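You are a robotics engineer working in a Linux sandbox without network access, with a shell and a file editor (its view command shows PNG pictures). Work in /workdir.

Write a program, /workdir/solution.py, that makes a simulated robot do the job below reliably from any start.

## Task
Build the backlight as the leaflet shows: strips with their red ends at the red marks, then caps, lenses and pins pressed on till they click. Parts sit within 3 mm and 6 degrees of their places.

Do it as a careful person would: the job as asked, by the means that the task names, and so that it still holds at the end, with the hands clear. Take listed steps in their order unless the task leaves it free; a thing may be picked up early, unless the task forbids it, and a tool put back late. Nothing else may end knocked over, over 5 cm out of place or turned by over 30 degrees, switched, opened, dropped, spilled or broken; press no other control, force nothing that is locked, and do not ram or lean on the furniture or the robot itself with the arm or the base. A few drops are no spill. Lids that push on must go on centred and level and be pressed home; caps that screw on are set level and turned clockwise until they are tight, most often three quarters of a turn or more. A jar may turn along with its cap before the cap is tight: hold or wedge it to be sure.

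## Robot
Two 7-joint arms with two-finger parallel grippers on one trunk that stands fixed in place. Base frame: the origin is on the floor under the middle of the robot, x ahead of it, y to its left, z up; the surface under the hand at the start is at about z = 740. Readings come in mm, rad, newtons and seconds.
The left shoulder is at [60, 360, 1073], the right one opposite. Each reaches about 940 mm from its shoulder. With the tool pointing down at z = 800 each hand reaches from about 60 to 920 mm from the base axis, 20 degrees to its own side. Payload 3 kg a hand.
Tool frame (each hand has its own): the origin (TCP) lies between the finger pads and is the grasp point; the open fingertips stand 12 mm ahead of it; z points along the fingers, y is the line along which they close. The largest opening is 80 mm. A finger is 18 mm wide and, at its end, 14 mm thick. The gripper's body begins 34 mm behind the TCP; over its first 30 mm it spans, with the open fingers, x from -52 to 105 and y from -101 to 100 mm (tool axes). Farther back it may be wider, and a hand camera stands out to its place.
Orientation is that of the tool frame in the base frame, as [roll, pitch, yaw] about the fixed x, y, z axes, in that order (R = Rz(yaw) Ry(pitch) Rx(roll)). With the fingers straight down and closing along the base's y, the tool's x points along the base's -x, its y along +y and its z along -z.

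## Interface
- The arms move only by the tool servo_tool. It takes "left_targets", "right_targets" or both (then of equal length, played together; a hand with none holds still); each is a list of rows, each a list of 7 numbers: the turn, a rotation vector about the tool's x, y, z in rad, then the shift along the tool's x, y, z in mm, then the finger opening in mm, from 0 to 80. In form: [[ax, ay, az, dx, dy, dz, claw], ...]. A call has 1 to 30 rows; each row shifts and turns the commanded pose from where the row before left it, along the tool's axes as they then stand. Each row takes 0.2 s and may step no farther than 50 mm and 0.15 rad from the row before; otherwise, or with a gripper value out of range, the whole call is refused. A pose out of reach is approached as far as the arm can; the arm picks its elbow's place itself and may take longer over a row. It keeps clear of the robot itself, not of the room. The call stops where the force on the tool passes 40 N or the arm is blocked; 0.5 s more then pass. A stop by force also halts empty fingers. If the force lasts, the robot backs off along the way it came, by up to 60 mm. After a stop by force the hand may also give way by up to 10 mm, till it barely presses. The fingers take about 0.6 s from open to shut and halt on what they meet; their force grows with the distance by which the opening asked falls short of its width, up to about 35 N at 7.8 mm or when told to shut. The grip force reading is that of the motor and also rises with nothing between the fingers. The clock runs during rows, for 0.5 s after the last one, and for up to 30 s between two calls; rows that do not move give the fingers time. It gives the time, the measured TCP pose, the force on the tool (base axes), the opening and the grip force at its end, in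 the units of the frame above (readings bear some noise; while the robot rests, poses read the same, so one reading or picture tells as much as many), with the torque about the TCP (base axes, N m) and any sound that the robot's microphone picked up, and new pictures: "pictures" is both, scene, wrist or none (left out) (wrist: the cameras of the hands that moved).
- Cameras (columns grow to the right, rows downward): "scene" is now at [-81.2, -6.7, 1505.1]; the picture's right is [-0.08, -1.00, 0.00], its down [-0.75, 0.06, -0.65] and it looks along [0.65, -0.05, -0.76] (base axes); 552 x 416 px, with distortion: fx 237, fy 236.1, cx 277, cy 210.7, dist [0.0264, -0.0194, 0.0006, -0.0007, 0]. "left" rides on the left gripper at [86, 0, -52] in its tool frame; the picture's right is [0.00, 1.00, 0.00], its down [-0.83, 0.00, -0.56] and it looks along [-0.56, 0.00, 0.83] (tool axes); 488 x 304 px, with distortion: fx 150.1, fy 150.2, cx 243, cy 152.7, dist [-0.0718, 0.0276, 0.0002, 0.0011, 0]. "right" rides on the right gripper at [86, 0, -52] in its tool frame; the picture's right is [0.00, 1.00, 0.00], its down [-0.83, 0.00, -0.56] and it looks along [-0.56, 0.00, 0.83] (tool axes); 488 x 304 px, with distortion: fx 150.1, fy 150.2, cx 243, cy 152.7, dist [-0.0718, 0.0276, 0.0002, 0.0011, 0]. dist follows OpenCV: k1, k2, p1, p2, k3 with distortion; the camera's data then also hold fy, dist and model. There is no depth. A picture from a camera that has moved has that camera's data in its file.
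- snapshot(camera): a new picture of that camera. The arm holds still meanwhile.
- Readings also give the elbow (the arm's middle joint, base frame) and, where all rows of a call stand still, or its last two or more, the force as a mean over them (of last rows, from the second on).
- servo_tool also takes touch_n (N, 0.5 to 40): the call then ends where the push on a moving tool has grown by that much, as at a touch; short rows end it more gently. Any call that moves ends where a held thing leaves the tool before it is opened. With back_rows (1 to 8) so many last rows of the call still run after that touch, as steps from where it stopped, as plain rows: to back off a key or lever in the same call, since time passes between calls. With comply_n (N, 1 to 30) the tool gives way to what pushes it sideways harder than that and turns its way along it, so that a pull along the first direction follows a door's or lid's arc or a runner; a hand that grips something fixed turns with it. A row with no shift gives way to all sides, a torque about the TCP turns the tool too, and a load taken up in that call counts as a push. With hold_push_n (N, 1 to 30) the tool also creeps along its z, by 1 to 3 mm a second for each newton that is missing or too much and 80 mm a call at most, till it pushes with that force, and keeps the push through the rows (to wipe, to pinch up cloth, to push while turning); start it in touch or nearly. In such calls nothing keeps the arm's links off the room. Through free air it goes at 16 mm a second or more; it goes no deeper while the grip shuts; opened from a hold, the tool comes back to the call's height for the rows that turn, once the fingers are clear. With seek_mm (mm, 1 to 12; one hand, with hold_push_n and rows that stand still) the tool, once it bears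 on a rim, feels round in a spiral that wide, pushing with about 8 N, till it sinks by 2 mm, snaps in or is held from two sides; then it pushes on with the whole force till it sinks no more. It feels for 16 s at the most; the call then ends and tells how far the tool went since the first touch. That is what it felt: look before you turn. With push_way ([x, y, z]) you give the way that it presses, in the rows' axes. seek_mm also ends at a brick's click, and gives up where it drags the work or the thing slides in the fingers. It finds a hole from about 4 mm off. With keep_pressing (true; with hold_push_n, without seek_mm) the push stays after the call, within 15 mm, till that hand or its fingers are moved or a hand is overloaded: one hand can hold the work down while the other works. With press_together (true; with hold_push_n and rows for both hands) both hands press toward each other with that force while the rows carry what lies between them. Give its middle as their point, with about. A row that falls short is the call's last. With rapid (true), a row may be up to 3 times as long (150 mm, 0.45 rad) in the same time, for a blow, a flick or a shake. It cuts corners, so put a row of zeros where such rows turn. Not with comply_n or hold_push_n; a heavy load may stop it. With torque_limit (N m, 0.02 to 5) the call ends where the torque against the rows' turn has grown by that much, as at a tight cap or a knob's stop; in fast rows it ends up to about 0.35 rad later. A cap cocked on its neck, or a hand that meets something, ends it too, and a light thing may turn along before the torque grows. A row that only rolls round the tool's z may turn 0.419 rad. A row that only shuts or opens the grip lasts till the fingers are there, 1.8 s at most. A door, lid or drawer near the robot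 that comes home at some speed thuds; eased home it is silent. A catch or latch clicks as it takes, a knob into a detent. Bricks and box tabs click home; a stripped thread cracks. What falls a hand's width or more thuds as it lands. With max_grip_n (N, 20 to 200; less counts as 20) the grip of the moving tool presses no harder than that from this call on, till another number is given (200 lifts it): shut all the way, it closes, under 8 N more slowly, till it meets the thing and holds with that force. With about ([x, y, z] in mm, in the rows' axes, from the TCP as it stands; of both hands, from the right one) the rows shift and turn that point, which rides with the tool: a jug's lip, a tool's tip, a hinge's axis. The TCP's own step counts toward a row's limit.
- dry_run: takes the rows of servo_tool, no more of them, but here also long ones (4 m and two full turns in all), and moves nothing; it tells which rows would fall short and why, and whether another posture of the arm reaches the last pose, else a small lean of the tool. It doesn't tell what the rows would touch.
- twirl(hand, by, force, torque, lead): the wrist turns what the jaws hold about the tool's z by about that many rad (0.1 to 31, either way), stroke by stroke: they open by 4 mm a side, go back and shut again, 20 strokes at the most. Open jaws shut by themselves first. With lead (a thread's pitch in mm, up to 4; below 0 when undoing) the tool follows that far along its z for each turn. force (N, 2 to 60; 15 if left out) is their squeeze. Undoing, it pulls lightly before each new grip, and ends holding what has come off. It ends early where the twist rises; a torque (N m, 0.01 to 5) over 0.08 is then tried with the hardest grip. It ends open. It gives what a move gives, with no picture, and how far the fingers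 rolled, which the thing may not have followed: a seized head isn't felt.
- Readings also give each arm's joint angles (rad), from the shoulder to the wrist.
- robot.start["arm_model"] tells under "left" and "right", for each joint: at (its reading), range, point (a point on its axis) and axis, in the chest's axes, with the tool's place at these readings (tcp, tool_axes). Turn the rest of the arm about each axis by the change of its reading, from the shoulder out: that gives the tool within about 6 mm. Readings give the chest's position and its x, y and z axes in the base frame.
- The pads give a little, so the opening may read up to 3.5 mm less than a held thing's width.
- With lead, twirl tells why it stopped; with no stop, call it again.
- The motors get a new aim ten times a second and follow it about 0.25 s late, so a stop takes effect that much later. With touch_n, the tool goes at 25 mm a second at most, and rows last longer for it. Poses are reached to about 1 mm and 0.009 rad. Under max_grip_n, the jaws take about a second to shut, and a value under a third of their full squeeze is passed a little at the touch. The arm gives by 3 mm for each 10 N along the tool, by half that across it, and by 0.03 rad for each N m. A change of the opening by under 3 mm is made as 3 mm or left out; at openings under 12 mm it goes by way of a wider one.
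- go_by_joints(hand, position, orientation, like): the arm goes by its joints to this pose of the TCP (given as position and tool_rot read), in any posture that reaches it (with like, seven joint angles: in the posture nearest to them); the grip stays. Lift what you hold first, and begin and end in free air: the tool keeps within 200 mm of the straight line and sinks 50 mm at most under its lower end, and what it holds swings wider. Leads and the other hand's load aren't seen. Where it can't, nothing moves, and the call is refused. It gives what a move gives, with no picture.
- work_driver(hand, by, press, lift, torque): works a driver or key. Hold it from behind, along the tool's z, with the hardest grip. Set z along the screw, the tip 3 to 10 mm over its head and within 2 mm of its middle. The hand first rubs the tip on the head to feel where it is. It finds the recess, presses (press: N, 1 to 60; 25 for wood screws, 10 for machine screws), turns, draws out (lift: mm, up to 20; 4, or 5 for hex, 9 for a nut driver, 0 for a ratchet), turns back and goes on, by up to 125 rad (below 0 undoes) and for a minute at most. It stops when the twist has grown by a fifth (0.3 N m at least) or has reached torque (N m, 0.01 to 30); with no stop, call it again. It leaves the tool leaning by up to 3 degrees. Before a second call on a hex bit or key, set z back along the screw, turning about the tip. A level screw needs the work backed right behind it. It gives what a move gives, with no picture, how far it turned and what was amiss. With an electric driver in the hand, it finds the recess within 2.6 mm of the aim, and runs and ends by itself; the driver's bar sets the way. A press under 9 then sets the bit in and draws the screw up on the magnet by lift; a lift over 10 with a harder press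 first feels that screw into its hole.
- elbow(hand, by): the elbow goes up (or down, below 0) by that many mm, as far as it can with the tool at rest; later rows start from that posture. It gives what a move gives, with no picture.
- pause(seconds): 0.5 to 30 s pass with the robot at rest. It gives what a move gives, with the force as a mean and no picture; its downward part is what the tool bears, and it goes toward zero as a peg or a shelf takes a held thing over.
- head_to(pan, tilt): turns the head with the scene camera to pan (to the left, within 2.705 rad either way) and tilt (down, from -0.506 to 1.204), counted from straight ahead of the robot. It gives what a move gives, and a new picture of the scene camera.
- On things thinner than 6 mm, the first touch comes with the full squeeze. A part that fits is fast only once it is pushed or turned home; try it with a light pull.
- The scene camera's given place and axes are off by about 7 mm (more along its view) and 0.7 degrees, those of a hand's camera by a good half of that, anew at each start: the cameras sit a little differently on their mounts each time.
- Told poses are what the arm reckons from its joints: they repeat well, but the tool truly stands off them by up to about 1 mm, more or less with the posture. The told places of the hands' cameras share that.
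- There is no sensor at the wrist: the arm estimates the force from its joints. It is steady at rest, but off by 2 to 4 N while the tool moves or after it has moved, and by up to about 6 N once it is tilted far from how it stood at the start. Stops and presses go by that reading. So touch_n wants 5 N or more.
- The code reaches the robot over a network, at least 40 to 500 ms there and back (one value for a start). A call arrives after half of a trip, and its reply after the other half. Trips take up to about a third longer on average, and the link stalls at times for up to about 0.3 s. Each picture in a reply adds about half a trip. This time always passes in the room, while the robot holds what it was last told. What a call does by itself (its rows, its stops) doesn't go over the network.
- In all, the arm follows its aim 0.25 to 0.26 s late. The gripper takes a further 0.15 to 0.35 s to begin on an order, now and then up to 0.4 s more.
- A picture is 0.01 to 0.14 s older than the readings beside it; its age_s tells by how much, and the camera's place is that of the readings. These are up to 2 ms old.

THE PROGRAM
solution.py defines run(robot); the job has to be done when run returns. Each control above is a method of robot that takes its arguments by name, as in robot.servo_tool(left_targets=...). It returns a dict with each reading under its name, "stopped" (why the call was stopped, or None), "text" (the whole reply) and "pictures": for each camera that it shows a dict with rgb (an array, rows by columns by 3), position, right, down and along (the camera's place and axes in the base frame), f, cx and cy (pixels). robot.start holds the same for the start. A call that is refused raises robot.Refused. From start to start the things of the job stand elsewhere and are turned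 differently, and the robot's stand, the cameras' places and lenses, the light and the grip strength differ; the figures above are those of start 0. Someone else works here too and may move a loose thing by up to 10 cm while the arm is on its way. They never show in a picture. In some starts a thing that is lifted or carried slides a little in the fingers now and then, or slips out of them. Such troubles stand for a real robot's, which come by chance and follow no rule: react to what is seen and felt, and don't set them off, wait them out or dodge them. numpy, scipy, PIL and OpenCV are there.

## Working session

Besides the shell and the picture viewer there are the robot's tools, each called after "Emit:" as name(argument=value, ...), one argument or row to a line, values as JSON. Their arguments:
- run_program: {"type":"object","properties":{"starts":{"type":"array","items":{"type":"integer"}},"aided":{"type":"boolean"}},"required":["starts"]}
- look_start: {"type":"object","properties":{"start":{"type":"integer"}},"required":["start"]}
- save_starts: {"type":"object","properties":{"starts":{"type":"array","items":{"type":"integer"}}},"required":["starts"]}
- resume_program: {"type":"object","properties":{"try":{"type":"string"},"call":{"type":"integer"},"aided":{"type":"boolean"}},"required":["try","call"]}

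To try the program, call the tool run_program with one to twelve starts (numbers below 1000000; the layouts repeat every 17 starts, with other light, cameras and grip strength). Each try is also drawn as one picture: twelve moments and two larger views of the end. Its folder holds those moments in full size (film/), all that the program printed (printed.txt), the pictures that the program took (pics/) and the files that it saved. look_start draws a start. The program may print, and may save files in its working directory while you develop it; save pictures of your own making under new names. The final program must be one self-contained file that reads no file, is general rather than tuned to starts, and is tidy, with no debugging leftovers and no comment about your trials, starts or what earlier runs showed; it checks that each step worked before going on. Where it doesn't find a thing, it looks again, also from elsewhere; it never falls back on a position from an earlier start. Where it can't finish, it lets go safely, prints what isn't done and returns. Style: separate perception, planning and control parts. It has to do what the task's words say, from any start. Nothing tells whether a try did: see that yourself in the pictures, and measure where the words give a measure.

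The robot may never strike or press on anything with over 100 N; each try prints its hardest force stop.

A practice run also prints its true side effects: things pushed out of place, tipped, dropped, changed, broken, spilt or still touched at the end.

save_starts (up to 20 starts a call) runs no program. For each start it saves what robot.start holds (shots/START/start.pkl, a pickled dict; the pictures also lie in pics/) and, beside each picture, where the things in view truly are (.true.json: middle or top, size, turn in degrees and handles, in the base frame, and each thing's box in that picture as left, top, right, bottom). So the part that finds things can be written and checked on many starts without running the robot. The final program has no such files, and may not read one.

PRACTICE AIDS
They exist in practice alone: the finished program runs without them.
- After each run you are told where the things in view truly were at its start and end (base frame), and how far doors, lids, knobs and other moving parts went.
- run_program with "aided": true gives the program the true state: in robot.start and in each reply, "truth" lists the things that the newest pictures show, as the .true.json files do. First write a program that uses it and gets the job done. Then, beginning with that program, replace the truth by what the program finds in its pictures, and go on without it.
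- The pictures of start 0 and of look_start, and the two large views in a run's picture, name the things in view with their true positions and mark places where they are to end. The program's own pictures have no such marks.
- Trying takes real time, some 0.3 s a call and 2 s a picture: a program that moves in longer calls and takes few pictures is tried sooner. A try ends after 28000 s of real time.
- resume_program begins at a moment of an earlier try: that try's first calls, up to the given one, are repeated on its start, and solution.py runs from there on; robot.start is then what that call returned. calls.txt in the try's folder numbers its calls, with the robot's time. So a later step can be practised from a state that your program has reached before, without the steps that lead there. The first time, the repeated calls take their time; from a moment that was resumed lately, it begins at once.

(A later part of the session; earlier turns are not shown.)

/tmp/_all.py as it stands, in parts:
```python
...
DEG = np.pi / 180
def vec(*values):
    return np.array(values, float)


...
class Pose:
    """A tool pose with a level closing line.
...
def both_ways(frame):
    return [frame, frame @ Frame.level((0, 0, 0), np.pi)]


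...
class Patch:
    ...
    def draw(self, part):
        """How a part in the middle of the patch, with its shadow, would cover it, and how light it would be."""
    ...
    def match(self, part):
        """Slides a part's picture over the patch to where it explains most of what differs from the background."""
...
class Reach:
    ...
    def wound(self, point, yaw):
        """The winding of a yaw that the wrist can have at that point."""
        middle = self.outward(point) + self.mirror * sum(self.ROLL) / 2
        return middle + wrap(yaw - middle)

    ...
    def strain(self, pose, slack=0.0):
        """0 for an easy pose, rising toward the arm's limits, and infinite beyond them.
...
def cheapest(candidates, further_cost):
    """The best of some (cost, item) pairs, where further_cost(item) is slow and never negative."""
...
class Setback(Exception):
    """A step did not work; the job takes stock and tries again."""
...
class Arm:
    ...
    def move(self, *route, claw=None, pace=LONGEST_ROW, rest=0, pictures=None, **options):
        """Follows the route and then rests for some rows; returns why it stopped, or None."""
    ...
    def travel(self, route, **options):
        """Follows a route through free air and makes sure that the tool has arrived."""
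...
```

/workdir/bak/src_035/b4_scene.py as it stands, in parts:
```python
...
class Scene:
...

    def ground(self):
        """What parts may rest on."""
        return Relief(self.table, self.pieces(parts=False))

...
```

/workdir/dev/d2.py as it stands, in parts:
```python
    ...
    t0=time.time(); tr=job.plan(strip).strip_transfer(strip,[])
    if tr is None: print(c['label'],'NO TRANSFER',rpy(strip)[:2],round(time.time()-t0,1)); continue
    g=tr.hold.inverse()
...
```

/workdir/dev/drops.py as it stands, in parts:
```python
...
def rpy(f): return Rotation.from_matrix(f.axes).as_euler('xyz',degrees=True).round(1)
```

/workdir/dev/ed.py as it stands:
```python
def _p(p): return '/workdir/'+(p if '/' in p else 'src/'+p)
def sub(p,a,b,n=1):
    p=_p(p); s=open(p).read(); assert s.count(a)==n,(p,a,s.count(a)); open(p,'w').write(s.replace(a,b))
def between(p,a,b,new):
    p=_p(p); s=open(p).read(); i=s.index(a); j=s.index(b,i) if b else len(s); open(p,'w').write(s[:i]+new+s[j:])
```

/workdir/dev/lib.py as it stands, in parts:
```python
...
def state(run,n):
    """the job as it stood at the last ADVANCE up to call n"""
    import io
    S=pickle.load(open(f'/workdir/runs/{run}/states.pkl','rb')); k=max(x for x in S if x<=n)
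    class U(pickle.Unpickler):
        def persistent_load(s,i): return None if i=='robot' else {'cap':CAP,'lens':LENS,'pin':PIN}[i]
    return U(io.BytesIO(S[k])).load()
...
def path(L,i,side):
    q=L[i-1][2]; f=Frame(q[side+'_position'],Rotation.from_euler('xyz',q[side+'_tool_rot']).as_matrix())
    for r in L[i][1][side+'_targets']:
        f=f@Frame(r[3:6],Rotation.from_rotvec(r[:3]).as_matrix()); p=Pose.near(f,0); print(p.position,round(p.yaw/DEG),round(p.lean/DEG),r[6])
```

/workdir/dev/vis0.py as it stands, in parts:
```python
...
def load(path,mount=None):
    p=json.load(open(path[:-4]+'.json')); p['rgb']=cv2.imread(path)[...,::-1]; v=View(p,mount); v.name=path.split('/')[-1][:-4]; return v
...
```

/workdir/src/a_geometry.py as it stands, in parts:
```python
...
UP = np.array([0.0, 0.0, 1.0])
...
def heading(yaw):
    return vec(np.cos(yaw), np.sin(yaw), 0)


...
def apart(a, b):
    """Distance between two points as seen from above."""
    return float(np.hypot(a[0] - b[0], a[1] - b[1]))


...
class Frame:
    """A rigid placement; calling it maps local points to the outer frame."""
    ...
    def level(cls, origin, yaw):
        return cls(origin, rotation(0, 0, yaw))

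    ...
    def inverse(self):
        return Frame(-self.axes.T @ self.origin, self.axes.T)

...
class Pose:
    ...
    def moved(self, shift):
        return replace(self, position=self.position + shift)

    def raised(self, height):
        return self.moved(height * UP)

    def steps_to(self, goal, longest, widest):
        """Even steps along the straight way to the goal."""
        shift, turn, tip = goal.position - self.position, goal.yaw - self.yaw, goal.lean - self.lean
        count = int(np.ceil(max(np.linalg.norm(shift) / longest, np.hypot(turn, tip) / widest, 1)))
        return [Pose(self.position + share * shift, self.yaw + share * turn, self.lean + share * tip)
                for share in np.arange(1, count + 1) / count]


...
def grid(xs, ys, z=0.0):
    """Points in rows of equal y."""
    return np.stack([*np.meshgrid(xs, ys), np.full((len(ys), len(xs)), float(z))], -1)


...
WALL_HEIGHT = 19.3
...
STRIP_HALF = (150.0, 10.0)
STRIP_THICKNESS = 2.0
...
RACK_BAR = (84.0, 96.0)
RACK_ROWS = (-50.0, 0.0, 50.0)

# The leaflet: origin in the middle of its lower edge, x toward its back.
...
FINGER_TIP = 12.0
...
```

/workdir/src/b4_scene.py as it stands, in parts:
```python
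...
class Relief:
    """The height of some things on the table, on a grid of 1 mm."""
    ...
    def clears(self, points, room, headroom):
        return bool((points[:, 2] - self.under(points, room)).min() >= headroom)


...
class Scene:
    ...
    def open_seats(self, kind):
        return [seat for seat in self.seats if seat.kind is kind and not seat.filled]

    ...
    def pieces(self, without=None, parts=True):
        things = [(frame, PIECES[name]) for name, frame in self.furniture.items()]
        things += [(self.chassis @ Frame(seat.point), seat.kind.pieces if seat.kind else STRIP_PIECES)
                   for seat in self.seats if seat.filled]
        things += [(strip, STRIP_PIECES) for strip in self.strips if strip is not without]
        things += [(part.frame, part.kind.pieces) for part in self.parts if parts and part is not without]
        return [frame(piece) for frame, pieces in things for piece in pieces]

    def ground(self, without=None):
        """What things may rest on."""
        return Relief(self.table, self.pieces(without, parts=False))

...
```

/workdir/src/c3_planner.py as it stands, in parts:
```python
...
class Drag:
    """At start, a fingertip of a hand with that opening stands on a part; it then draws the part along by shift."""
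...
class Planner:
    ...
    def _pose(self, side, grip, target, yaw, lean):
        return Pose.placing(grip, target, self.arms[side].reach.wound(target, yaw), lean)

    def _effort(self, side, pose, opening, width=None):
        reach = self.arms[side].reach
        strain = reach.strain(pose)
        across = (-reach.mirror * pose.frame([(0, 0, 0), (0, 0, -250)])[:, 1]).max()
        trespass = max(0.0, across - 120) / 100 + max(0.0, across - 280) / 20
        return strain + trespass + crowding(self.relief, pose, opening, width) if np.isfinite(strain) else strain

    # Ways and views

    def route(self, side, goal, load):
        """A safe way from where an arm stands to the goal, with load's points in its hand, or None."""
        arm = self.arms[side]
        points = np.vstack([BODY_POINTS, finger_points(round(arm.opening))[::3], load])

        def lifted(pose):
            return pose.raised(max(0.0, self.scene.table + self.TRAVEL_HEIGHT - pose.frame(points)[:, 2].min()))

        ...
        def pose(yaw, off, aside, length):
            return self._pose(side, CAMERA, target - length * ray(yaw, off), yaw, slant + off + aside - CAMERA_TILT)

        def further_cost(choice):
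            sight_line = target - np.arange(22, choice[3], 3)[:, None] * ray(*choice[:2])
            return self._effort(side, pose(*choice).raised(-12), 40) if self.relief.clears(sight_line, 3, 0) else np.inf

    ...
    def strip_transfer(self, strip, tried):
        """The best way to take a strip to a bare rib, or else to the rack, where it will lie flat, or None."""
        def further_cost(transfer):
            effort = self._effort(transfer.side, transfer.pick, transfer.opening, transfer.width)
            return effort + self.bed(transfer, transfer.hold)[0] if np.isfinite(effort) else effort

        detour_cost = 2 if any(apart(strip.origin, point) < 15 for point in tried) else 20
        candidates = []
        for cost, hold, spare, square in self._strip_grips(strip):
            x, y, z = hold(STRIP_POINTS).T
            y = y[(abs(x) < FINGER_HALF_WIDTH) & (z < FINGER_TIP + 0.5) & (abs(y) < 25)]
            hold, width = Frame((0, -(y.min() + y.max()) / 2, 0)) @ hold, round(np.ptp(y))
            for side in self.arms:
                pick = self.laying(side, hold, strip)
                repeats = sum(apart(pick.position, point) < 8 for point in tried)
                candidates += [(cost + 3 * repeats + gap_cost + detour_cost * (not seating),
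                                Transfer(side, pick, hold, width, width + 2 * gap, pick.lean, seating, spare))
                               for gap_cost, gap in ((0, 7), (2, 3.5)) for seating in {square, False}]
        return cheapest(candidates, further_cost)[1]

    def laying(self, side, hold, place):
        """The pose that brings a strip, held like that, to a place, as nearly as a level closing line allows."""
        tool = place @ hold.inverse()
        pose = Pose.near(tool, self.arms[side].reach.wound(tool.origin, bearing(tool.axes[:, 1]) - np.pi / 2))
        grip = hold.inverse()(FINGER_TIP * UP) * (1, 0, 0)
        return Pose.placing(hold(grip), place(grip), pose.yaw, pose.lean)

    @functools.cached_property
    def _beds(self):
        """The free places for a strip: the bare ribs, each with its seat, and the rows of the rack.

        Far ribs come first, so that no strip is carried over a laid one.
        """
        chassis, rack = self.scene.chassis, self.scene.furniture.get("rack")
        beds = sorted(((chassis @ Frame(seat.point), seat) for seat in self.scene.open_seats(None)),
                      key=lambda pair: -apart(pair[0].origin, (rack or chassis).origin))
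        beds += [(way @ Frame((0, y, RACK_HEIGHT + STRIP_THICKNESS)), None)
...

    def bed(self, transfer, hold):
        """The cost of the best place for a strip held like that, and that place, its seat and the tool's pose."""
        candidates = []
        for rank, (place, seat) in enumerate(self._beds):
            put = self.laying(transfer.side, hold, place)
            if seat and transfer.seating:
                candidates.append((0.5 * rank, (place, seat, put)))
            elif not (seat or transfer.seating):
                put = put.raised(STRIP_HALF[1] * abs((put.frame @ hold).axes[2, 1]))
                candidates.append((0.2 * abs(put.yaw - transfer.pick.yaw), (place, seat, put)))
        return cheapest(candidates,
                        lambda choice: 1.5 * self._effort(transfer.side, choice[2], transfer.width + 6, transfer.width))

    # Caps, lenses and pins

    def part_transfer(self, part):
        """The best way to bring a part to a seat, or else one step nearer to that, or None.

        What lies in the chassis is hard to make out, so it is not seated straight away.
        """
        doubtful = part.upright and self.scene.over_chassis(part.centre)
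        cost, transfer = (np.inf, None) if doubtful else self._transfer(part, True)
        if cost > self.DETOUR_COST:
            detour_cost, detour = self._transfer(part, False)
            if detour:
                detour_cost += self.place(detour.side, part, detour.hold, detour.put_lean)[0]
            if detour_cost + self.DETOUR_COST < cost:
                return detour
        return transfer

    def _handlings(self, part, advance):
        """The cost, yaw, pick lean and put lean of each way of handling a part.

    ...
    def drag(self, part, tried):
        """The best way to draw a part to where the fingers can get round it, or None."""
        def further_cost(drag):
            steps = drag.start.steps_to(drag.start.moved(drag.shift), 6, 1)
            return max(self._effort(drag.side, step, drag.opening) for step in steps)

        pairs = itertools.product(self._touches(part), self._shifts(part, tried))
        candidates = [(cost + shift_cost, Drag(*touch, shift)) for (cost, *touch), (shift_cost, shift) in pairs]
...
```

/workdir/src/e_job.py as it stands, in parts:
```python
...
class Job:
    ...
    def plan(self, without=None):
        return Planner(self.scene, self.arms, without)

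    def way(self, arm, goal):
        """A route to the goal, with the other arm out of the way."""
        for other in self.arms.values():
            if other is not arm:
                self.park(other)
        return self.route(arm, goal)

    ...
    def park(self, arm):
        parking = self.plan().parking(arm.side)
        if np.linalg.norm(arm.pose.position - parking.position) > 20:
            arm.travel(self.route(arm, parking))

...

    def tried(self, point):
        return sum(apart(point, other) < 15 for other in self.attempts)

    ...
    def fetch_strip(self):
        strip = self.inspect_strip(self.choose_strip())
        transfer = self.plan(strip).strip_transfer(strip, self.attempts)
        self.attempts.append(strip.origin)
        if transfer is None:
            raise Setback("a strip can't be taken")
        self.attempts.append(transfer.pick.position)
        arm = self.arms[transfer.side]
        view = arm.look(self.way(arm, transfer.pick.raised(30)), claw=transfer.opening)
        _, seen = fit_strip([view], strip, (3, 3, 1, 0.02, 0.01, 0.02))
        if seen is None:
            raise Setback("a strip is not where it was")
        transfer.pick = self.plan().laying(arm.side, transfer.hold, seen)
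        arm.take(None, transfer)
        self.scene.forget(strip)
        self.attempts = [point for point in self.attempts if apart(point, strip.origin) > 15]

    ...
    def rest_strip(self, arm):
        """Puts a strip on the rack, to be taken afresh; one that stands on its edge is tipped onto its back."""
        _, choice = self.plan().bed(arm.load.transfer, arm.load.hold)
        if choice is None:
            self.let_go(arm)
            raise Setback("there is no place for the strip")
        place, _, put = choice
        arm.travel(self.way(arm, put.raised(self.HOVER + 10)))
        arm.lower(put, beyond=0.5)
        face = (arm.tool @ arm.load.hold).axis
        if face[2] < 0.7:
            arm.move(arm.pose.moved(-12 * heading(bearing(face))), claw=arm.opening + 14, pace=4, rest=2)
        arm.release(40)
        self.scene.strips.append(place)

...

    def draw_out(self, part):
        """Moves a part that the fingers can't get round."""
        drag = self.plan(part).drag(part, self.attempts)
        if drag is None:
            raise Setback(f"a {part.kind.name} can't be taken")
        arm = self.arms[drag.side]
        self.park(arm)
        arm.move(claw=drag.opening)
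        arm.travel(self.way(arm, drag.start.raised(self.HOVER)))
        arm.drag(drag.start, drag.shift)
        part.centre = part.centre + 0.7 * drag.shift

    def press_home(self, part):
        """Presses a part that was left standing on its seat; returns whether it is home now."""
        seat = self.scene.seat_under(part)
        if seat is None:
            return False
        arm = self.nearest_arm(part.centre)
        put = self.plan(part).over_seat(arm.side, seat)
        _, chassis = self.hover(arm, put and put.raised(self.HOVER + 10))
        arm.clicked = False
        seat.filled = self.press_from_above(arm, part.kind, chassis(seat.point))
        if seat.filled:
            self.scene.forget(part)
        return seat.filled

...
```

View /workdir/v/a.png

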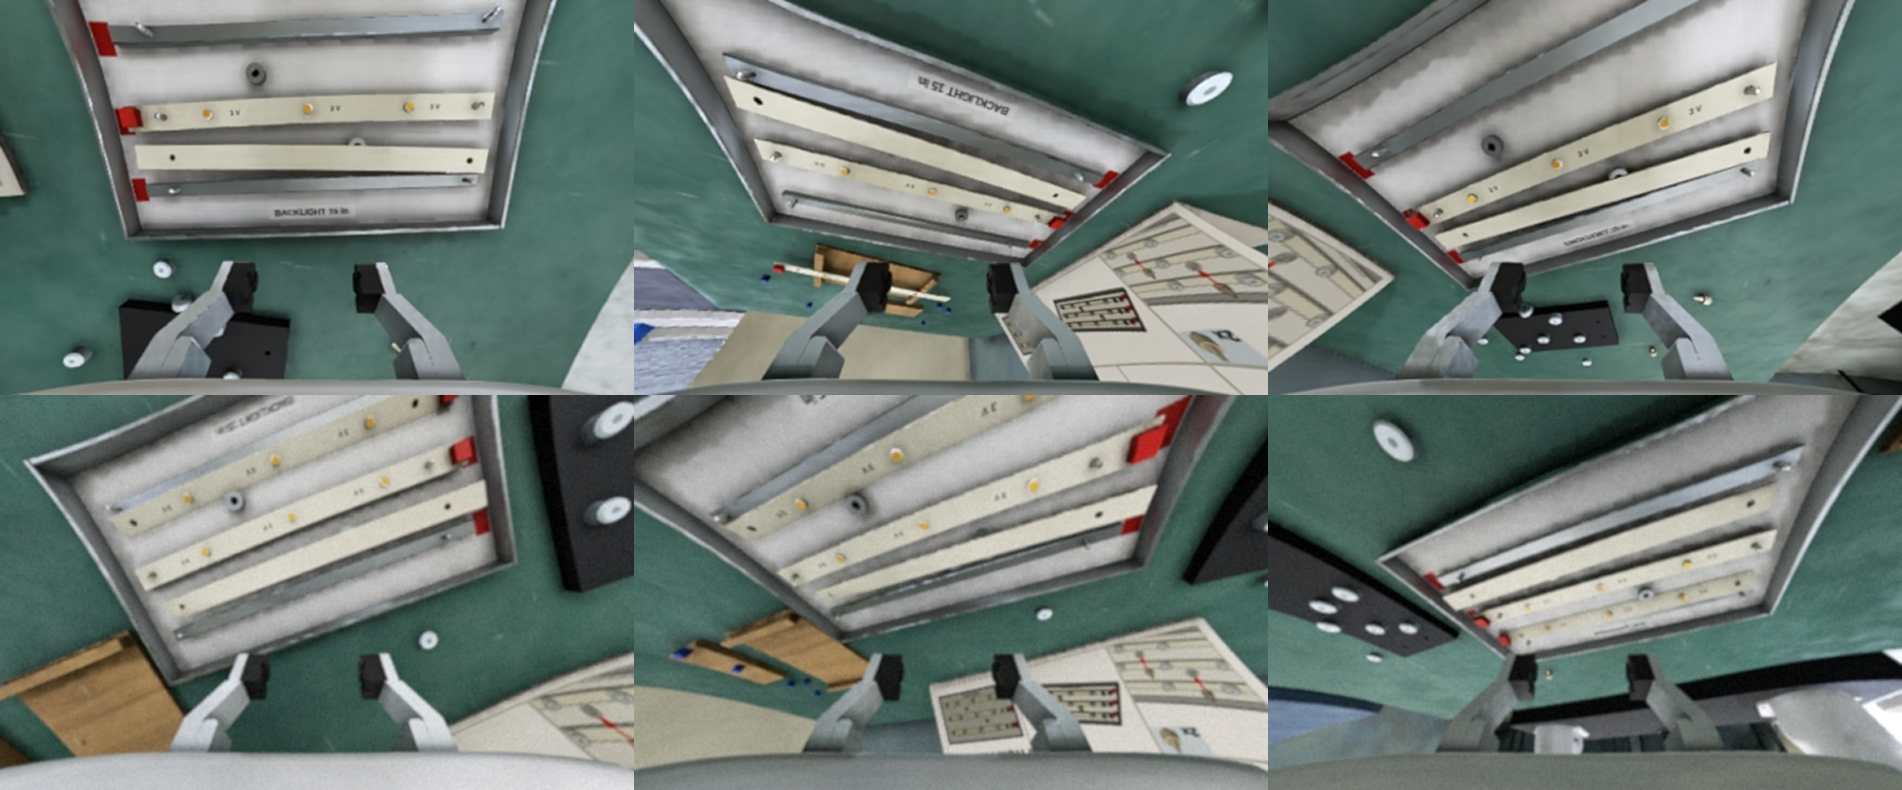

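```bash
cd /workdir/dev; cat > h1.py <<'E'
from lib import *
job=state('036_start300',10**6)
for side,sg in (('left',-1),('right',1)):
    R=job.arms[side].reach
    for lean in (90,-90):
        for x in (380,450,520,600):
            out=[]
            for z in (940,1000):
                for back in (0,100,200):
                    p=vec(x,-sg*back,z); yaw=R.wound(p,sg*np.sign(lean)*np.pi/2)
                    out.append(f'{R.strain(Pose(p,yaw,lean*DEG)):.1f}')
            print(side,lean,x,round(yaw/DEG),*out)
E
python3 h1.py; sed -n 1,284p ../src/b1_view.py
```

```text
left 90 380 -90 0.0 0.0 0.0 0.0 0.0 0.0
left 90 450 -90 0.0 0.0 0.0 0.0 0.0 0.0
left 90 520 -90 0.0 0.0 0.0 0.0 0.0 0.0
left 90 600 -90 0.0 0.0 0.0 0.0 0.0 0.0
left -90 380 90 inf 0.0 0.0 inf 0.0 0.0
left -90 450 90 0.0 0.0 0.0 0.0 0.0 0.0
left -90 520 90 0.0 0.0 0.0 0.0 0.0 0.0
left -90 600 90 0.0 0.0 0.0 0.0 0.0 0.0
right 90 380 90 0.0 0.0 0.0 0.0 0.0 0.0
right 90 450 90 0.0 0.0 0.0 0.0 0.0 0.0
right 90 520 90 0.0 0.0 0.0 0.0 0.0 0.0
right 90 600 90 0.0 0.0 0.0 0.0 0.0 0.0
right -90 380 -90 inf 0.0 0.0 inf 0.0 0.0
right -90 450 -90 0.0 0.0 0.0 0.0 0.0 0.0
right -90 520 -90 0.0 0.0 0.0 0.0 0.0 0.0
right -90 600 -90 0.0 0.0 0.0 0.0 0.0 0.0


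# =============================================================================
# Perception: pictures and outline fitting
# =============================================================================

# Colour mixes in which the inside of an outline is brighter than its outside.
BRIGHT = vec(1, 1, 1) / 3
DARK = -BRIGHT
PALE = vec(1, 0, 0)
RED = vec(1, -0.5, -0.5)
BLUE = vec(-0.5, -0.5, 1)
YELLOW = vec(0.5, 0.5, -1)
NOT_GREEN = vec(2, -1.8, 0)
# Stands for an outline whose inside may differ from its outside in any way.
ANY = np.zeros(3)

TABLE_COLOUR = vec(70, 105, 97)


def colour_test(reds, blues, greens=(0, 999)):
    """A test for colours whose red and blue, as shares of green, and whose green lie in those ranges."""
    def test(rgb):
        red, green, blue = np.moveaxis(rgb + 2, -1, 0)
        return ((reds[0] * green < red) & (red < reds[1] * green) & (blues[0] * green < blue)
                & (blue < blues[1] * green) & (greens[0] < green) & (green < greens[1]))
    return test


is_table = colour_test((0.5, 0.79), (0.8, 1.06), (35, 170))
is_neutral = colour_test((0.82, 1.12), (0.8, 1.15), (62, 999))
is_pale = colour_test((0.82, 1.12), (0.78, 1.15), (125, 999))
is_beige = colour_test((0.95, 1.15), (0.72, 0.94), (50, 999))
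is_black = colour_test((0.8, 1.3), (0.9, 1.4), (0, 66))
is_wood = colour_test((1.08, 1.7), (0.35, 0.86))
is_blue = colour_test((0, 1.0), (1.35, 99), (20, 999))
is_red = colour_test((1.9, 99), (0.6, 2.0), (15, 999))


@dataclass
class Optics:
    """What has been learnt about one camera: its mount error and colour cast."""
    mount: Frame = field(default_factory=Frame)
    gain: np.ndarray = field(default_factory=lambda: np.ones(3))
    calibrated: bool = False

    @property
    def doubt(self):
        """How far off the gripper may seem to be."""
        return 1.0 if self.calibrated else 5.0


class View:
    """One picture of a hand camera, with the tool's pose and the points of its load at that moment."""

    def __init__(self, picture, optics, tool, opening, load=()):
        self.rgb = np.asarray(picture["rgb"], np.float32)
        self.optics, self.tool = optics, tool
        self.gripper_boxes = [*finger_boxes(opening), PALM_BOX]
        self.load_boxes = [(load.min(0), load.max(0))] if len(load) else []
        left, _, right = np.linalg.svd(
            np.array([picture["right"], picture["down"], picture["along"]], float).T)
        self.told = Frame(picture["position"], left @ right)
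        self.focal = vec(picture["f"], picture.get("fy", picture["f"]))
        self.centre = vec(picture["cx"], picture["cy"])
        self.distortion = np.asarray(picture.get("dist", np.zeros(5)), float)
        self.backdrop = None

    @property
    def camera(self):
        return self.told @ self.optics.mount

    @property
    def of_load(self):
        """The same view for looking at the load instead of past it."""
        view = copy.copy(self)
        view.load_boxes = []
        return view

    def project(self, points):
        local = self.camera.inverse()(points)
        depth = np.maximum(local[..., 2], 1.0)
        x, y = local[..., 0] / depth, local[..., 1] / depth
        k1, k2, p1, p2, k3 = self.distortion
        r2 = x * x + y * y
        bulge = 1 + r2 * (k1 + r2 * (k2 + r2 * k3))
        bent = np.stack([x * bulge + 2 * p1 * x * y + p2 * (r2 + 2 * x * x),
                         y * bulge + p1 * (r2 + 2 * y * y) + 2 * p2 * x * y], -1)
        return np.clip(bent * self.focal + self.centre, -1e4, 1e4)

    def sees(self, points, border=3):
        """Which points lie in the picture and are not behind the gripper or its load."""
        pixels = self.project(points)
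        size = vec(*self.rgb.shape[1::-1])
        seen = ((pixels > border) & (pixels < size - 1 - border)).all(-1)
        to_tool = self.tool.inverse()
        eye = to_tool(self.camera.origin)
        step = 1 / (to_tool(np.asarray(points, float)[seen]) - eye + 1e-9)
        free = np.ones(len(step), bool)
        for low, high in self.gripper_boxes + self.load_boxes:
            a = (low - self.optics.doubt - eye) * step
            b = (high + self.optics.doubt - eye) * step
            enter, leave = np.minimum(a, b).max(-1), np.maximum(a, b).min(-1)
            free &= (enter > leave) | (enter > 1) | (leave < 0)
        seen[seen] = free
        return seen

    def shows(self, part):
        return self.sees(part.centre + ring(12, 0, 6)).all() and unit(self.camera.origin - part.centre)[2] > 0.5

    def overlooks(self, part, ground):
        """Whether the line of sight to a part is steep enough and passes over all that stands before it."""
        ray = unit(self.camera.origin - part.centre)
        return ray[2] > 0.3 and ground.clears(part.centre + np.arange(8, 60, 2)[:, None] * ray, 0, 1.5)

    @property
    def rays(self):
        """The direction of every pixel."""
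        height, width, _ = self.rgb.shape
        flat = (grid(range(width), range(height))[..., :2] - self.centre) / self.focal
        flat = cv2.undistortPoints(flat.reshape(-1, 1, 2), np.eye(3), self.distortion).reshape(height, width, 2)
        return unit(np.dstack([flat, np.ones((height, width))]) @ self.camera.axes.T)

    def at_height(self, rays, height):
        eye = self.camera.origin
        return eye + rays * (height - eye[2]) / np.minimum(rays[..., 2:], -0.01)

    def blobs(self, test, rays, allowed=True):
        """The mean ray and the number of pixels of each region that passes a colour test."""
        mask = test(self.rgb * self.optics.gain) & allowed & (rays[..., 2] < -0.45)
        count, labels = cv2.connectedComponents(mask.astype(np.uint8))
        sums = np.stack([np.bincount(labels[mask], rays[mask][:, k], count) for k in range(3)], -1)
        return list(zip(unit(sums), np.bincount(labels[mask], minlength=count)))[1:]

    def colours_at(self, pixels):
        pixels = pixels.astype(np.float32)
        return self.optics.gain.astype(np.float32) * cv2.remap(
            self.rgb, pixels[..., 0], pixels[..., 1], cv2.INTER_LINEAR,
            borderMode=cv2.BORDER_REPLICATE)

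    def colours(self, points):
        """The colours of those points that can be seen."""
        points = np.asarray(points, float).reshape(-1, 3)
        points = points[self.sees(points)]
        return self.colours_at(self.project(points)[None])[0] if len(points) else np.zeros((0, 3))

    def find_edges(self, points, outline, axes, reach):
        """Searches across an outline for the steepest fall in its colour mix.

        Returns which points are visible, at which an edge was found, the
        outward normals in the picture and the edge's offsets along them.
        """
        pixels = self.project(points)
        along = unit(self.project(points + 0.1 * outline.tangents @ axes.T) - pixels)
        normals = np.stack([-along[:, 1], along[:, 0]], -1)
        steps = np.arange(-reach - 2, reach + 2.01, 0.25)
        colours = self.colours_at(pixels[:, None] + steps[:, None] * normals[:, None])
        falls = -4 * gaussian_filter1d(colours, 2.2, axis=1, order=1)
        fall = np.where(outline.mixes.any(1)[:, None], np.einsum("nsc,nc->ns", falls, outline.mixes),
                        np.hypot(falls @ BRIGHT * 0.7, falls @ YELLOW * 1.5))
        inner = fall[:, 8:-8]
        peaks = (inner >= fall[:, 7:-9]) & (inner >= fall[:, 9:-7])
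        favour = 1 - 0.4 * (steps[8:-8] / reach) ** 2
        best = np.where(peaks, inner * favour, -1).argmax(1)
        index = np.arange(len(points))
        before, peak, after = (fall[index, best + k] for k in (7, 8, 9))
        offsets = steps[best + 8] + 0.125 * (before - after) / np.minimum(before - 2 * peak + after, -1e-6)
        visible = self.sees(points)
        return visible, visible & peaks[index, best] & (peak > 4.0), normals, offsets


@dataclass
class Outline:
    """Points on a thing's edges, running anticlockwise round the brighter side."""
    points: np.ndarray
    tangents: np.ndarray
    mixes: np.ndarray

    @classmethod
    def of(cls, points, tangents, mix):
        return cls(points, unit(tangents), np.tile(mix, (len(points), 1)))

    @classmethod
    def join(cls, outlines):
        return cls(*(np.concatenate(column) for column in zip(*(vars(o).values() for o in outlines))))

    @classmethod
    def line(cls, start, end, mix, spacing=3.0, trim=0.0):
        start, end = vec(*start), vec(*end)
        length = np.linalg.norm(end - start)
        shares = np.linspace(trim, length - trim, max(2, round((length - 2 * trim) / spacing) + 1)) / length
        return cls.of(start + shares[:, None] * (end - start), np.tile(end - start, (len(shares), 1)), mix)

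    @classmethod
    def rectangle(cls, xs, ys, z, mix, spacing=3.0, trim=2.0):
        corners = [(xs[0], ys[0], z), (xs[1], ys[0], z), (xs[1], ys[1], z), (xs[0], ys[1], z)]
        return cls.join([cls.line(a, b, mix, spacing, trim)
                         for a, b in zip(corners, corners[1:] + corners[:1])])

    @classmethod
    def circle(cls, centre, radius, mix, count=16):
        spokes = ring(1.0, 0.0, count)
        return cls.of(vec(*centre) + radius * spokes, np.cross(UP, spokes), mix)

    @classmethod
    def silhouette(cls, pieces, eye, mix, spacing=1.5):
        """The outer contour of a union of convex point sets, as seen from eye."""
        ahead = unit(np.concatenate(pieces).mean(0) - eye)
        right = unit(np.cross(ahead, vec(0.36, 0.48, 0.8) if abs(ahead[2]) < 0.4 else vec(1, 0, 0)))
        basis = np.stack([right, np.cross(right, ahead)], -1)

        def flat(points):
            return (100 * (points - eye) @ basis / ((points - eye) @ ahead)[:, None]).astype(np.float32)

        hulls = [piece[cv2.convexHull(flat(piece), returnPoints=False)[:, 0]] for piece in pieces]
        outlines = []
        for hull in hulls:
            loop = np.vstack([hull, hull[:1]])
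            run = np.concatenate([[0], np.linalg.norm(np.diff(flat(loop), axis=0), axis=1).cumsum()])
            at = np.arange(0.01, run[-1], spacing)
            side = np.searchsorted(run, at) - 1
            sides = loop[side + 1] - loop[side]
            points = loop[side] + sides * ((at - run[side]) / (run[side + 1] - run[side]))[:, None]
            keep = np.ones(len(points), bool)
            for other in hulls:
                if other is not hull:
                    polygon = flat(other)
                    keep &= [cv2.pointPolygonTest(polygon, p.tolist(), True) < -0.7 for p in flat(points)]
            outlines.append(cls.of(points[keep], sides[keep], mix))
        return cls.join(outlines)

    def where(self, keep):
        return Outline(*(column[keep] for column in vars(self).values()))


@dataclass
class Fit:
    values: np.ndarray
    support: float
    count: int


def fit_outline(views, outline_from, place, spread, reaches, start=None):
    """Moves a model until its outline lies on the edges in all the views.

    outline_from(eye) gives the outline for an eye in the model's frame, and
    place(values, view) the model's frame.  spread is how far each value is
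    expected to lie from zero, reaches the search widths in pixels.  The
    result's support is the share of the visible outline that lies on an edge.
    """
    spread = np.asarray(spread, float)
    values = np.zeros(len(spread)) if start is None else np.array(start, float)
    hits = shown = 0
    for reach in reaches:
        slopes, misses, mixes, shown = [], [], [], 0
        for view in views:
            frame = place(values, view)
            outline = outline_from(frame.inverse()(view.camera.origin))
            if not len(outline.points):
                continue
            visible, found, normals, offsets = view.find_edges(frame(outline.points), outline, frame.axes, reach)
            points = outline.points[found]
            base = view.project(frame(points))
            moved = [view.project(place(values + 0.01 * step, view)(points)) for step in np.diag(spread)]
            slopes.append(100 * np.einsum("knc,nc->nk", np.array(moved) - base, normals[found]))
            misses.append(offsets[found])
            mixes.append(outline.mixes[found])
            shown += visible.sum()
        if sum(map(len, misses)) < 6:
            return Fit(values, 0.0, 0)
        misses = np.concatenate(misses)
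        # Blur makes bright things look a little larger; allow for it in each colour mix.
        groups = np.unique(np.concatenate(mixes), axis=0, return_inverse=True)[1].ravel()
        slopes = np.hstack([np.concatenate(slopes), 0.25 * np.eye(groups.max() + 1)[groups]])
        pull = np.zeros(slopes.shape[1])
        pull[:len(spread)] = values / spread
        step = np.zeros(slopes.shape[1])
        for scale in np.geomspace(reach, max(0.35, reach / 6), 5):
            weights = 1 / (1 + ((misses - slopes @ step) / scale) ** 2) / 0.5 ** 2
            weighted = slopes.T * weights
            step = np.linalg.solve(weighted @ slopes + np.eye(len(step)), weighted @ misses - pull)
        values = values + step[:len(spread)] * spread
        hits = int((abs(misses - slopes @ step) < 0.7).sum())
    return Fit(values, hits / max(shown, 1), hits)
```

```bash
cd /workdir; sed -n 1,155p src/b2_chassis.py; python3 - <<'E'
import pickle
s=pickle.load(open('/workdir/shots/0/start.pkl','rb'))
import numpy as np; np.set_printoptions(precision=2,suppress=True)
for k,v in s['arm_model']['left'].items(): print(k,np.array(v))
E
```

```text
# =============================================================================
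# Perception: the large things
# =============================================================================

class Overview:
    """Several views merged into one plan of the workplace, at one height."""

    GRAIN = 4.0

    def __init__(self, views, height):
        self.points = grid(np.arange(200, 1100, self.GRAIN), np.arange(-800, 801, self.GRAIN), height)
        self.colours = [view.colours_at(view.project(self.points)) for view in views]
        self.weights = [view.sees(self.points) * unit(view.camera.origin - self.points)[..., 2] ** 4
                        for view in views]

    def votes(self, test):
        """From 1 where all views pass a colour test to -1 where none does; 0 where none sees."""
        return (sum(weight * np.where(test(colours), 1, -1) for colours, weight in zip(self.colours, self.weights))
                / (sum(self.weights) + 0.01))

    def covered_by(self, frame, half, margin=0.0):
        return (abs(frame.inverse()(self.points)[..., :2]) < vec(*half) + margin).all(-1)

    def best_match(self, votes, pattern, size, yaws):
        """Where a pattern agrees best with the votes: the score, 2 at most, and its x, y and yaw.

        pattern(x, y) gives the regions that should and that should not have votes.
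        """
        steps = np.arange(-(size // self.GRAIN), size // self.GRAIN + 1) * self.GRAIN
        best = (-np.inf,)
        for yaw in yaws:
            x, y, _ = np.moveaxis(grid(steps, steps) @ rotation(0, 0, yaw), -1, 0)
            inside, around = pattern(x, y)
            scores = cv2.filter2D(votes, -1, inside / inside.sum() - around / around.sum(),
                                  borderType=cv2.BORDER_CONSTANT)
            cell = np.unravel_index(scores.argmax(), scores.shape)
            best = max(best, (scores[cell], *self.points[cell][:2], yaw))
        return best

    def find_box(self, votes, half, table, least):
        def pattern(x, y):
            beyond = np.maximum(abs(x) - half[0], abs(y) - half[1])
            return beyond < -2, (beyond > 3) & (beyond < 14)

        score, x, y, yaw = self.best_match(votes, pattern, np.hypot(*half) + 20, np.arange(0, 180, 3) * DEG)
        return Frame.level((x, y, table), yaw) if score > least else None


def slid(frame):
    """Placement for fit_outline: a frame that slides, rises and turns about its z."""
    return lambda values, _view=None: frame @ Frame.level(values[:3], values[3])


def nudged(frame):
    """Placement for fit_outline: a frame that moves freely."""
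    return lambda values, _view=None: frame @ Frame.nudge(values)


def fit_level(views, outline_from, frame, spread, reaches):
    fit = fit_outline(views, outline_from, slid(frame), spread, reaches)
    return slid(frame)(fit.values), fit


def both_ways(frame):
    return [frame, frame @ Frame.level((0, 0, 0), np.pi)]


def balance_colours(views, table):
    """A first white balance, from the colour that fills most of the workplace."""
    points = grid(np.arange(350, 800, 10), np.arange(-600, 601, 10), table)
    colours = np.concatenate([view.colours(points) for view in views]) + 1
    greener = colours[colours[:, 0] < np.percentile(colours[:, 0] / colours[:, 1], 50) * colours[:, 1]]
    views[0].optics.gain = views[0].optics.gain * TABLE_COLOUR / np.median(greener, axis=0)


def top_edges(half, height, mix):
    """Outline of a box's top, for fit_outline."""
    outline = Outline.rectangle((-half[0], half[0]), (-half[1], half[1]), height, mix, spacing=8, trim=6)
    return lambda _eye: outline


def box_contour(half, height, mix):
    return lambda eye: Outline.silhouette([slab(half, height)], eye, mix, spacing=3)


rim_outline = top_edges(CHASSIS_HALF, WALL_HEIGHT, NOT_GREEN)
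holder_outline = box_contour(HOLDER_HALF, TRAY_HEIGHT, NOT_GREEN + DARK)


def over_the_wall(outline, eye):
    """Leaves out what the chassis' own walls hide."""
    shares = (WALL_HEIGHT - outline.points[:, 2:]) / (eye[2] - outline.points[:, 2:])
    crossing = outline.points + shares * (eye - outline.points)
    return outline.where((abs(crossing[:, :2]) < vec(*CHASSIS_HALF) - WALL_THICKNESS - 2).all(1))


def socket_outline(eye, x=0.0, y=0.0):
    body = np.vstack([ring(SOCKET_RADIUS, MARK_HEIGHT), ring(SOCKET_RADIUS, SOCKET_HEIGHT)]) + vec(x, y, 0)
    return Outline.join([Outline.silhouette([body], eye, DARK, spacing=2),
                         Outline.circle((x, y, SOCKET_HEIGHT), SOCKET_BORE, DARK, 12)])


def chassis_outline(eye, bare_rows=RIB_ROWS):
    """The red marks, the sockets and the far edges of the ribs that are still bare."""
    pieces = [socket_outline(eye, x, y) for x, y in SOCKETS]
    for y in RIB_ROWS:
        mark = Outline.rectangle(MARK_SPAN, (y - MARK_HALF_WIDTH, y + MARK_HALF_WIDTH), MARK_HEIGHT, RED)
        lid = RIB_HEIGHT if y in bare_rows else LAID_STRIP_HEIGHT + PLUG_HEIGHT
        hidden_from = -STRIP_HALF[0] - 1 - max(0.0, eye[0] + STRIP_HALF[0]) * (lid - MARK_HEIGHT) / (eye[2] - lid)
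        pieces.append(mark.where(mark.points[:, 0] < hidden_from))
    for y in bare_rows:
        for side in (-1, 1):
            edge = y + side * RIB_HALF_WIDTH
            if side * (edge - eye[1]) > 0:
                pieces.append(Outline.line((side * 110, edge, RIB_HEIGHT), (-side * 110, edge, RIB_HEIGHT),
                                           DARK, spacing=12))
    return over_the_wall(Outline.join(pieces), eye)


def find_chassis(views, table):
    """Searches the whole table for the chassis; returns its frame, or None."""
    overview = Overview(views, table + WALL_HEIGHT)
    frame = overview.find_box(overview.votes(is_neutral), CHASSIS_HALF, table, 1.0)
    if frame is None:
        return None
    frame, _ = fit_level(views, rim_outline, frame, (10, 10, 0.01, 0.05), (6, 4, 3))
    marks = grid(np.arange(MARK_SPAN[0] - 4, MARK_SPAN[1] + 9, 2), np.add.outer(RIB_ROWS, (-6, 0, 6)).ravel(),
                 MARK_HEIGHT)
    redness = [sum((view.colours(way(marks)) @ RED > 30).sum() for view in views) for way in both_ways(frame)]
    return both_ways(frame)[int(np.argmax(redness))] if max(redness) > 2 * min(redness) + 5 else None


def darkest_spot(view, point, scope=7.0):
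    """Looks for a hole of the holder near a point; returns how much darker than the top it is, and its middle."""
    steps = np.arange(-scope - 4, scope + 4.1, 0.5)
    points = point + grid(steps, steps)
    if not view.sees(point + ring(scope, 0, 8)).all():
        return 0.0, point
    light = cv2.GaussianBlur(view.colours_at(view.project(points)).mean(-1), (0, 0), 3)
    inner = np.s_[8:-8, 8:-8]
    cell = np.unravel_index(light[inner].argmin(), light[inner].shape)
    return 1 - light[inner][cell] / np.percentile(light, 30), points[inner][cell]


def find_hole(view, point):
    """The middle of the holder's hole near a point, or None."""
    darkness, spot = darkest_spot(view, point)
    if darkness < 0.25:
        return None
    rim = Outline.circle((0, 0, 0), HOLDER_BORE, DARK)
    return fit_level([view], lambda _eye: rim, Frame(spot), (1, 1, 0.01, 0.001), (2, 2))[0].origin


at [ 0.13 -0.01  0.06  2.16 -0.    0.99  0.2 ]
range [[-2.86  2.86]
 [-1.73  1.73]
 [-2.86  2.86]
 [ 0.1   3.04]
 [-2.86  2.86]
 [-0.58  3.12]
 [-3.65  2.08]]
point [[ 60.  360.    0. ]
 [ 60.  360.    0. ]
 [ 57.7 360.3 316. ]
 [138.6 344.2 316.6]
 [497.8 272.5 174.8]
 [497.8 272.5 174.8]
 [584.3 255.4  67.9]]
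axis [[ 0.    0.   -1.  ]
 [ 0.13  0.99  0.  ]
 [ 0.01 -0.   -1.  ]
 [ 0.2   0.98  0.  ]
 [-0.82  0.16  0.55]
 [ 0.2   0.98  0.  ]
 [-0.   -0.    1.  ]]
slides [False False False False False False False]
tcp [584.4 255.6 -32.1]
tool_axes [[-1.  0. -0.]
 [ 0.  1.  0.]
 [ 0.  0. -1.]]
```

```bash
cd /workdir/runs; python3 - <<'E'
import glob,re,os,pickle
n=0
for d in sorted(glob.glob('*_start*')):
    f=d+'/detail.txt'
    if not os.path.exists(f): continue
    D=open(f).read().split('\n'); kind=None; has=False
    for i,l in enumerate(D):
        m=re.search(r'ADVANCE (\w+)',l)
        if m: kind=m[1]; has|=kind=='None'
        if kind=='None' and ('lost its load' in l or 'shifted in the hand' in l):
            k=int(re.match(r'\[(\d+)',l)[1]); out=''
            try:
                L=pickle.load(open(d+'/log.pkl','rb')); T=[]
                for j in range(k+1,min(k+14,len(L))):
                    for t in L[j][2].get('truth') or []:
                        if t['name']=='diode strip' and not any(abs(t['centre'][0]-u['centre'][0])+abs(t['centre'][1]-u['centre'][1])<6 for u in T): T.append(t)
                out=[(t['centre'],t['tilt']) for t in T if t['tilt']>0 or t['centre'][2]<752]
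            except Exception as e: out=repr(e)[:30]
            print(d,l[:60],'|',D[i-1][:70],'|',out)
    n+=has
print(n)
E
```

```text
013_start23 [41|164.3] !! Trying again: the right hand lost its load. | [41|164.3]       >  R10 [591.4, -65.9, 808.7] F[-0.3, 0.5, 0.2] op0.0/ | FileNotFoundError(2, 'No such 
013_start23 [70|250.7] !! Trying again: the right hand lost its load. | [70|250.7]       >  R11 [619.3, -167.6, 810.2] F[0.5, 0.6, 0.4] op0.0/ | FileNotFoundError(2, 'No such 
013_start31 [91|299.2] !! Trying again: the right hand lost its load. | [91|299.2]       >  R10 [492.8, -367.8, 943.1] F[1.2, 0.9, -1.2] op0.0 | [([494.0, -322.0, 755.0], 4)]
015_start26 [33|130.5] !! Trying again: the right hand lost its load. | [33|130.5]       >  R26 [567.8, -99.3, 846.8] F[-0.1, -0.4, 1.0] op0.0 | [([582.0, -68.0, 759.0], 9)]
017_start45 [40|160.4] !! Trying again: the right hand lost its load. | [40|160.4]       >  R28 [654.2, -283.2, 810.6] F[1.5, -1.2, 1.3] op0.0 | FileNotFoundError(2, 'No such 
020_start57 [50|168.0] !! Trying again: the right hand lost its load. | [50|168.0]       >  R11 [602.4, -186.2, 810.2] F[-0.3, -0.6, -0.2] op0 | []
020_start61 [41|166.0] !! Trying again: the right hand lost its load. | [41|166.0]       >  R10 [660.7, -14.7, 809.8] F[-0.9, -1.4, 0.6] op0.0 | []
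022_start82 [35|133.7] !! Trying again: the right hand lost its load. | [35|133.7]       >  R29 [685.8, -44.2, 811.5] F[-0.7, 2.1, 1.3] op0.0/ | [([688.0, -62.0, 761.0], 3)]
022_start82 [54|193.4] !! Trying again: the left hand lost its load. | [54|193.4]       >  L17 [687.0, -35.4, 816.1] F[0.1, -1.2, 1.3] op0.0/ | [([688.0, -54.0, 761.0], 3)]
026_start131 [53|178.6] !! Trying again: the right hand lost its load. | [53|178.6]       >  R10 [593.1, -114.2, 811.4] F[0.7, -0.2, -0.4] op0. | [([630.0, -177.0, 754.0], 4)]
036_start303 [107|388.4] !! Trying again: the strip has shifted in the ha | [105|385.6]   lower right (751,-59,768.4 y50 l-1) over -0.5 xy [ 0.4 - | [([684.0, 42.0, 752.0], 25)]
105
```

```bash
cd /workdir; python3 - <<'E'
import sys; sys.path.insert(0,'/workdir/dev')
from ed import *
between('c3_planner.py','    @functools.cached_property\n    def _beds(self):','    # Caps, lenses and pins','''    def bed(self, transfer, hold):
        """The cost of the best place for a strip held like that, and that place, its seat and the tool's pose.

        Far ribs come first, so that no strip is carried over a laid one.  A
        strip that is not to be seated yet goes across the chassis' walls.
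        """
        chassis, rack = self.scene.chassis, self.scene.furniture.get("rack", self.scene.chassis)
        if transfer.seating:
            beds = sorted(((chassis @ Frame(seat.point), seat) for seat in self.scene.open_seats(None)),
                          key=lambda pair: -apart(pair[0].origin, rack.origin))
        else:
            beds = [(way, None) for x in (-40, 40, 0, -80, 80) for way in both_ways(
                chassis @ Frame.level((x, 0, WALL_HEIGHT + STRIP_THICKNESS + 1), np.pi / 2))]
        face = grid(np.arange(-STRIP_HALF[0], STRIP_HALF[0], 3), STRIP_HALF[1] * vec(-1.2, -0.5, 0.5, 1.2))
        beds = [(place, seat) for place, seat in beds if self.relief.clears(place(face.reshape(-1, 3)), 0, 1)]
        candidates = []
        for rank, (place, seat) in enumerate(beds):
            put = self.laying(transfer.side, hold, place)
            slant = 0.0 if seat else abs((put.frame @ hold).axes[2, 1])
            candidates.append((rank * (0.5 if seat else 0.1), (place, seat, put.raised(slant * STRIP_HALF[1]))))
        return cheapest(candidates,
                        lambda choice: 1.5 * self._effort(transfer.side, choice[2], transfer.width + 6, transfer.width))

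    def strip_drag(self, strip):
        """The best way to draw a strip lengthwise, so that the fingers can get round its plug, or None."""
        drags = [(abs(x) / 50, Drag(side, 0, self._pose(side, FINGER_TIP * UP, strip((x, y, 0.5)), strip.yaw + turn, 0),
                                    12 * heading(strip.yaw)))
                 for side, x, y, turn in itertools.product(self.arms, (-15, 15, -60, 60, 100), (0, -8, 8),
                                                           self.YAWS[::6])]
        return cheapest(drags, self._drag_effort)[1]

''')
sub('c3_planner.py','''        def further_cost(drag):
            steps = drag.start.steps_to(drag.start.moved(drag.shift), 6, 1)
            return max(self._effort(drag.side, step, drag.opening) for step in steps)

''','')
sub('c3_planner.py','''        return cheapest(candidates, further_cost)[1]

    def _effort_over(''','''        return cheapest(candidates, self._drag_effort)[1]

    def _effort_over(''')
sub('c3_planner.py','''    # Ways and views
''','''    def _drag_effort(self, drag):
        steps = drag.start.steps_to(drag.start.moved(drag.shift), 6, 1)
        return max(self._effort(drag.side, step, drag.opening) for step in steps)

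    # Ways and views
''')
sub('c3_planner.py','or else to the rack, where it will lie flat, or None','or else to where it will lie flat, or None')
sub('b4_scene.py','''    def ground(self, without=None):
        """What things may rest on."""
        return Relief(self.table, self.pieces(without, parts=False))''','''    def ground(self):
        """What parts may rest on."""
        return Relief(self.table, self.pieces(parts=False))''')
sub('a_geometry.py','RACK_ROWS = (-50.0, 0.0, 50.0)\n','')
sub('e_job.py','''        if transfer is None:
            raise Setback("a strip can't be taken")
''','''        if transfer is None:
            self.draw(self.plan(strip).strip_drag(strip), "strip")
            raise Setback("the fingers had no room round a strip")
''')
between('e_job.py','    def draw_out(self, part):','    def press_home(self, part):','''    def draw_out(self, part):
        drag = self.plan(part).drag(part, self.attempts)
        self.draw(drag, part.kind.name)
        part.centre = part.centre + 0.7 * drag.shift

''')
sub('e_job.py','''    def tried(self, point):
''','''    def draw(self, drag, name):
        """Moves a thing that the fingers can't get round."""
        if drag is None:
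            raise Setback(f"a {name} can't be taken")
        arm = self.arms[drag.side]
        self.park(arm)
        arm.move(claw=drag.opening)
        arm.travel(self.way(arm, drag.start.raised(self.HOVER)))
        arm.drag(drag.start, drag.shift)

    def tried(self, point):
''')
sub('e_job.py','"""Puts a strip on the rack, to be taken afresh; one that stands on its edge is tipped onto its back."""','"""Puts a strip down flat, to be taken afresh; one that stands on its edge is tipped onto its back."""')
sub('dev/d2.py',"print(c['label'],'NO TRANSFER',rpy(strip)[:2],","d=job.plan(strip).strip_drag(strip); print(c['label'],'NO TRANSFER',d and (d.side,strip.inverse()(d.start.position).round()),rpy(strip)[:2],")
E
cd dev; python3 d2.py
```

```text
300 DROP 5 (-7,80) yaw 22 tilt 10 z 4..36 [ 8.2 -3.7] right seat [64.  1.  6.] across lean 14 w20 o34 spare 0 0.2
300 DROP 6 (-4,65) yaw 11 tilt 10 z 6..28 [ 9.  -1.9] right seat [-18.    1.3   7.3] across lean 22 w20 o34 spare 1.5 0.3
301 DROP 1 (54,-19) yaw 7 tilt 13 z 4..34 [11.6 -3.3] right REST [45.   1.3  5.3] across lean 3 w20 o34 spare 0 0.2
301 DROP 2 (54,-19) yaw 7 tilt 13 z 4..34 [10.6 -3.4] left REST [-142.    0.   13.] along lean -11 w12 o19.0 spare 0 0.5
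302 DROP 1 (36,-40) yaw 17 tilt 9 z 7..32 [ 8.  -2.6] left seat [0.  1.2 7.5] across lean 3 w20 o34 spare 1.5 0.2
302 DROP 2 (27,-48) yaw 13 tilt 11 z 6..32 [ 9.6 -2.6] left REST [-0.   1.4  7.2] across lean 3 w20 o34 spare 1.5 0.1
302 DROP 6 (80,75) yaw 15 tilt 3 z 10..31 [ 3.6 -2.1] left seat [-64.    0.5   6.9] across lean 12 w20 o34 spare 0 0.2
303 DROP 2 (1,-45) yaw 0 tilt 25 z 4..21 NO TRANSFER ('left', array([-15., -13.,  12.])) [-23.4  -0.1] 0.2
303 DROP 3 (-1,-36) yaw -3 tilt 180 z 4..13 not found
304 DROP 3 (75,14) yaw 21 tilt 9 z 4..34 [ 9.  -3.4] left seat [18.   1.3  7.3] across lean 3 w20 o34 spare 1.5 0.2
304 DROP 4 (-3,-15) yaw -0 tilt 23 z 4..21 [22.5  0. ] left REST [-142.     5.7   12.6] across lean -0 w19 o33 spare 4 0.1
304 DROP 5 (143,71) yaw 39 tilt 19 z 13..38 [-17.8  -1.9] right REST [-18.   -1.6   4.1] across lean 2 w20 o34 spare 0 0.1
305 DROP 3 (8,-15) yaw 1 tilt 24 z 4..21 [25.2 -0.3] right REST [-142.   -0.   13.] along lean 25 w12 o26 spare 0 0.1
305 DROP 4 (-4,83) yaw -2 tilt 0 z 4..13 NO TRANSFER ('right', array([60., -0., 12.])) [-2.1 -0.4] 0.8
306 DROP 2 (16,-73) yaw -8 tilt 56 z 4..37 [-63.1   2.1] right REST [-142.    -2.1   14.4] along lean -53 w12 o26 spare 0 0.1
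307 DROP 3 (40,-77) yaw -3 tilt 2 z 11..29 [-1.1 -1.7] left REST [-142.    -0.2   12.9] across lean -2 w14 o28 spare 0 0.8
307 DROP 4 (39,-80) yaw -3 tilt 2 z 11..29 [-0.9 -1.7] left REST [-142.    -0.1   12.9] across lean -2 w14 o21.0 spare 0 1.0
307 DROP 5 (40,-129) yaw 1 tilt 0 z 0..9 [-0.8  0. ] left REST [-142.    0.   13.] along lean 1 w12 o26 spare 0 0.6
308 DROP 5 (-172,-16) yaw -48 tilt 7 z 6..41 [ 4.9 -4.7] right seat [-100.     0.7    6.6] across lean 5 w20 o34 spare 0 0.2
309 DROP 1 (194,43) yaw 79 tilt 1 z 18..28 [2.2 0.3] left seat [-100.     0.3    7.1] across lean -0 w20 o34 spare 0 0.2
310 DROP 1 (-4,-46) yaw -0 tilt 23 z 4..21 [-23.   -0.1] left REST [-146.1   -6.7   14.6] across lean 20 w19 o33 spare 4 0.2
310 DROP 3 (-6,36) yaw -0 tilt 175 z -3..18 not found
```

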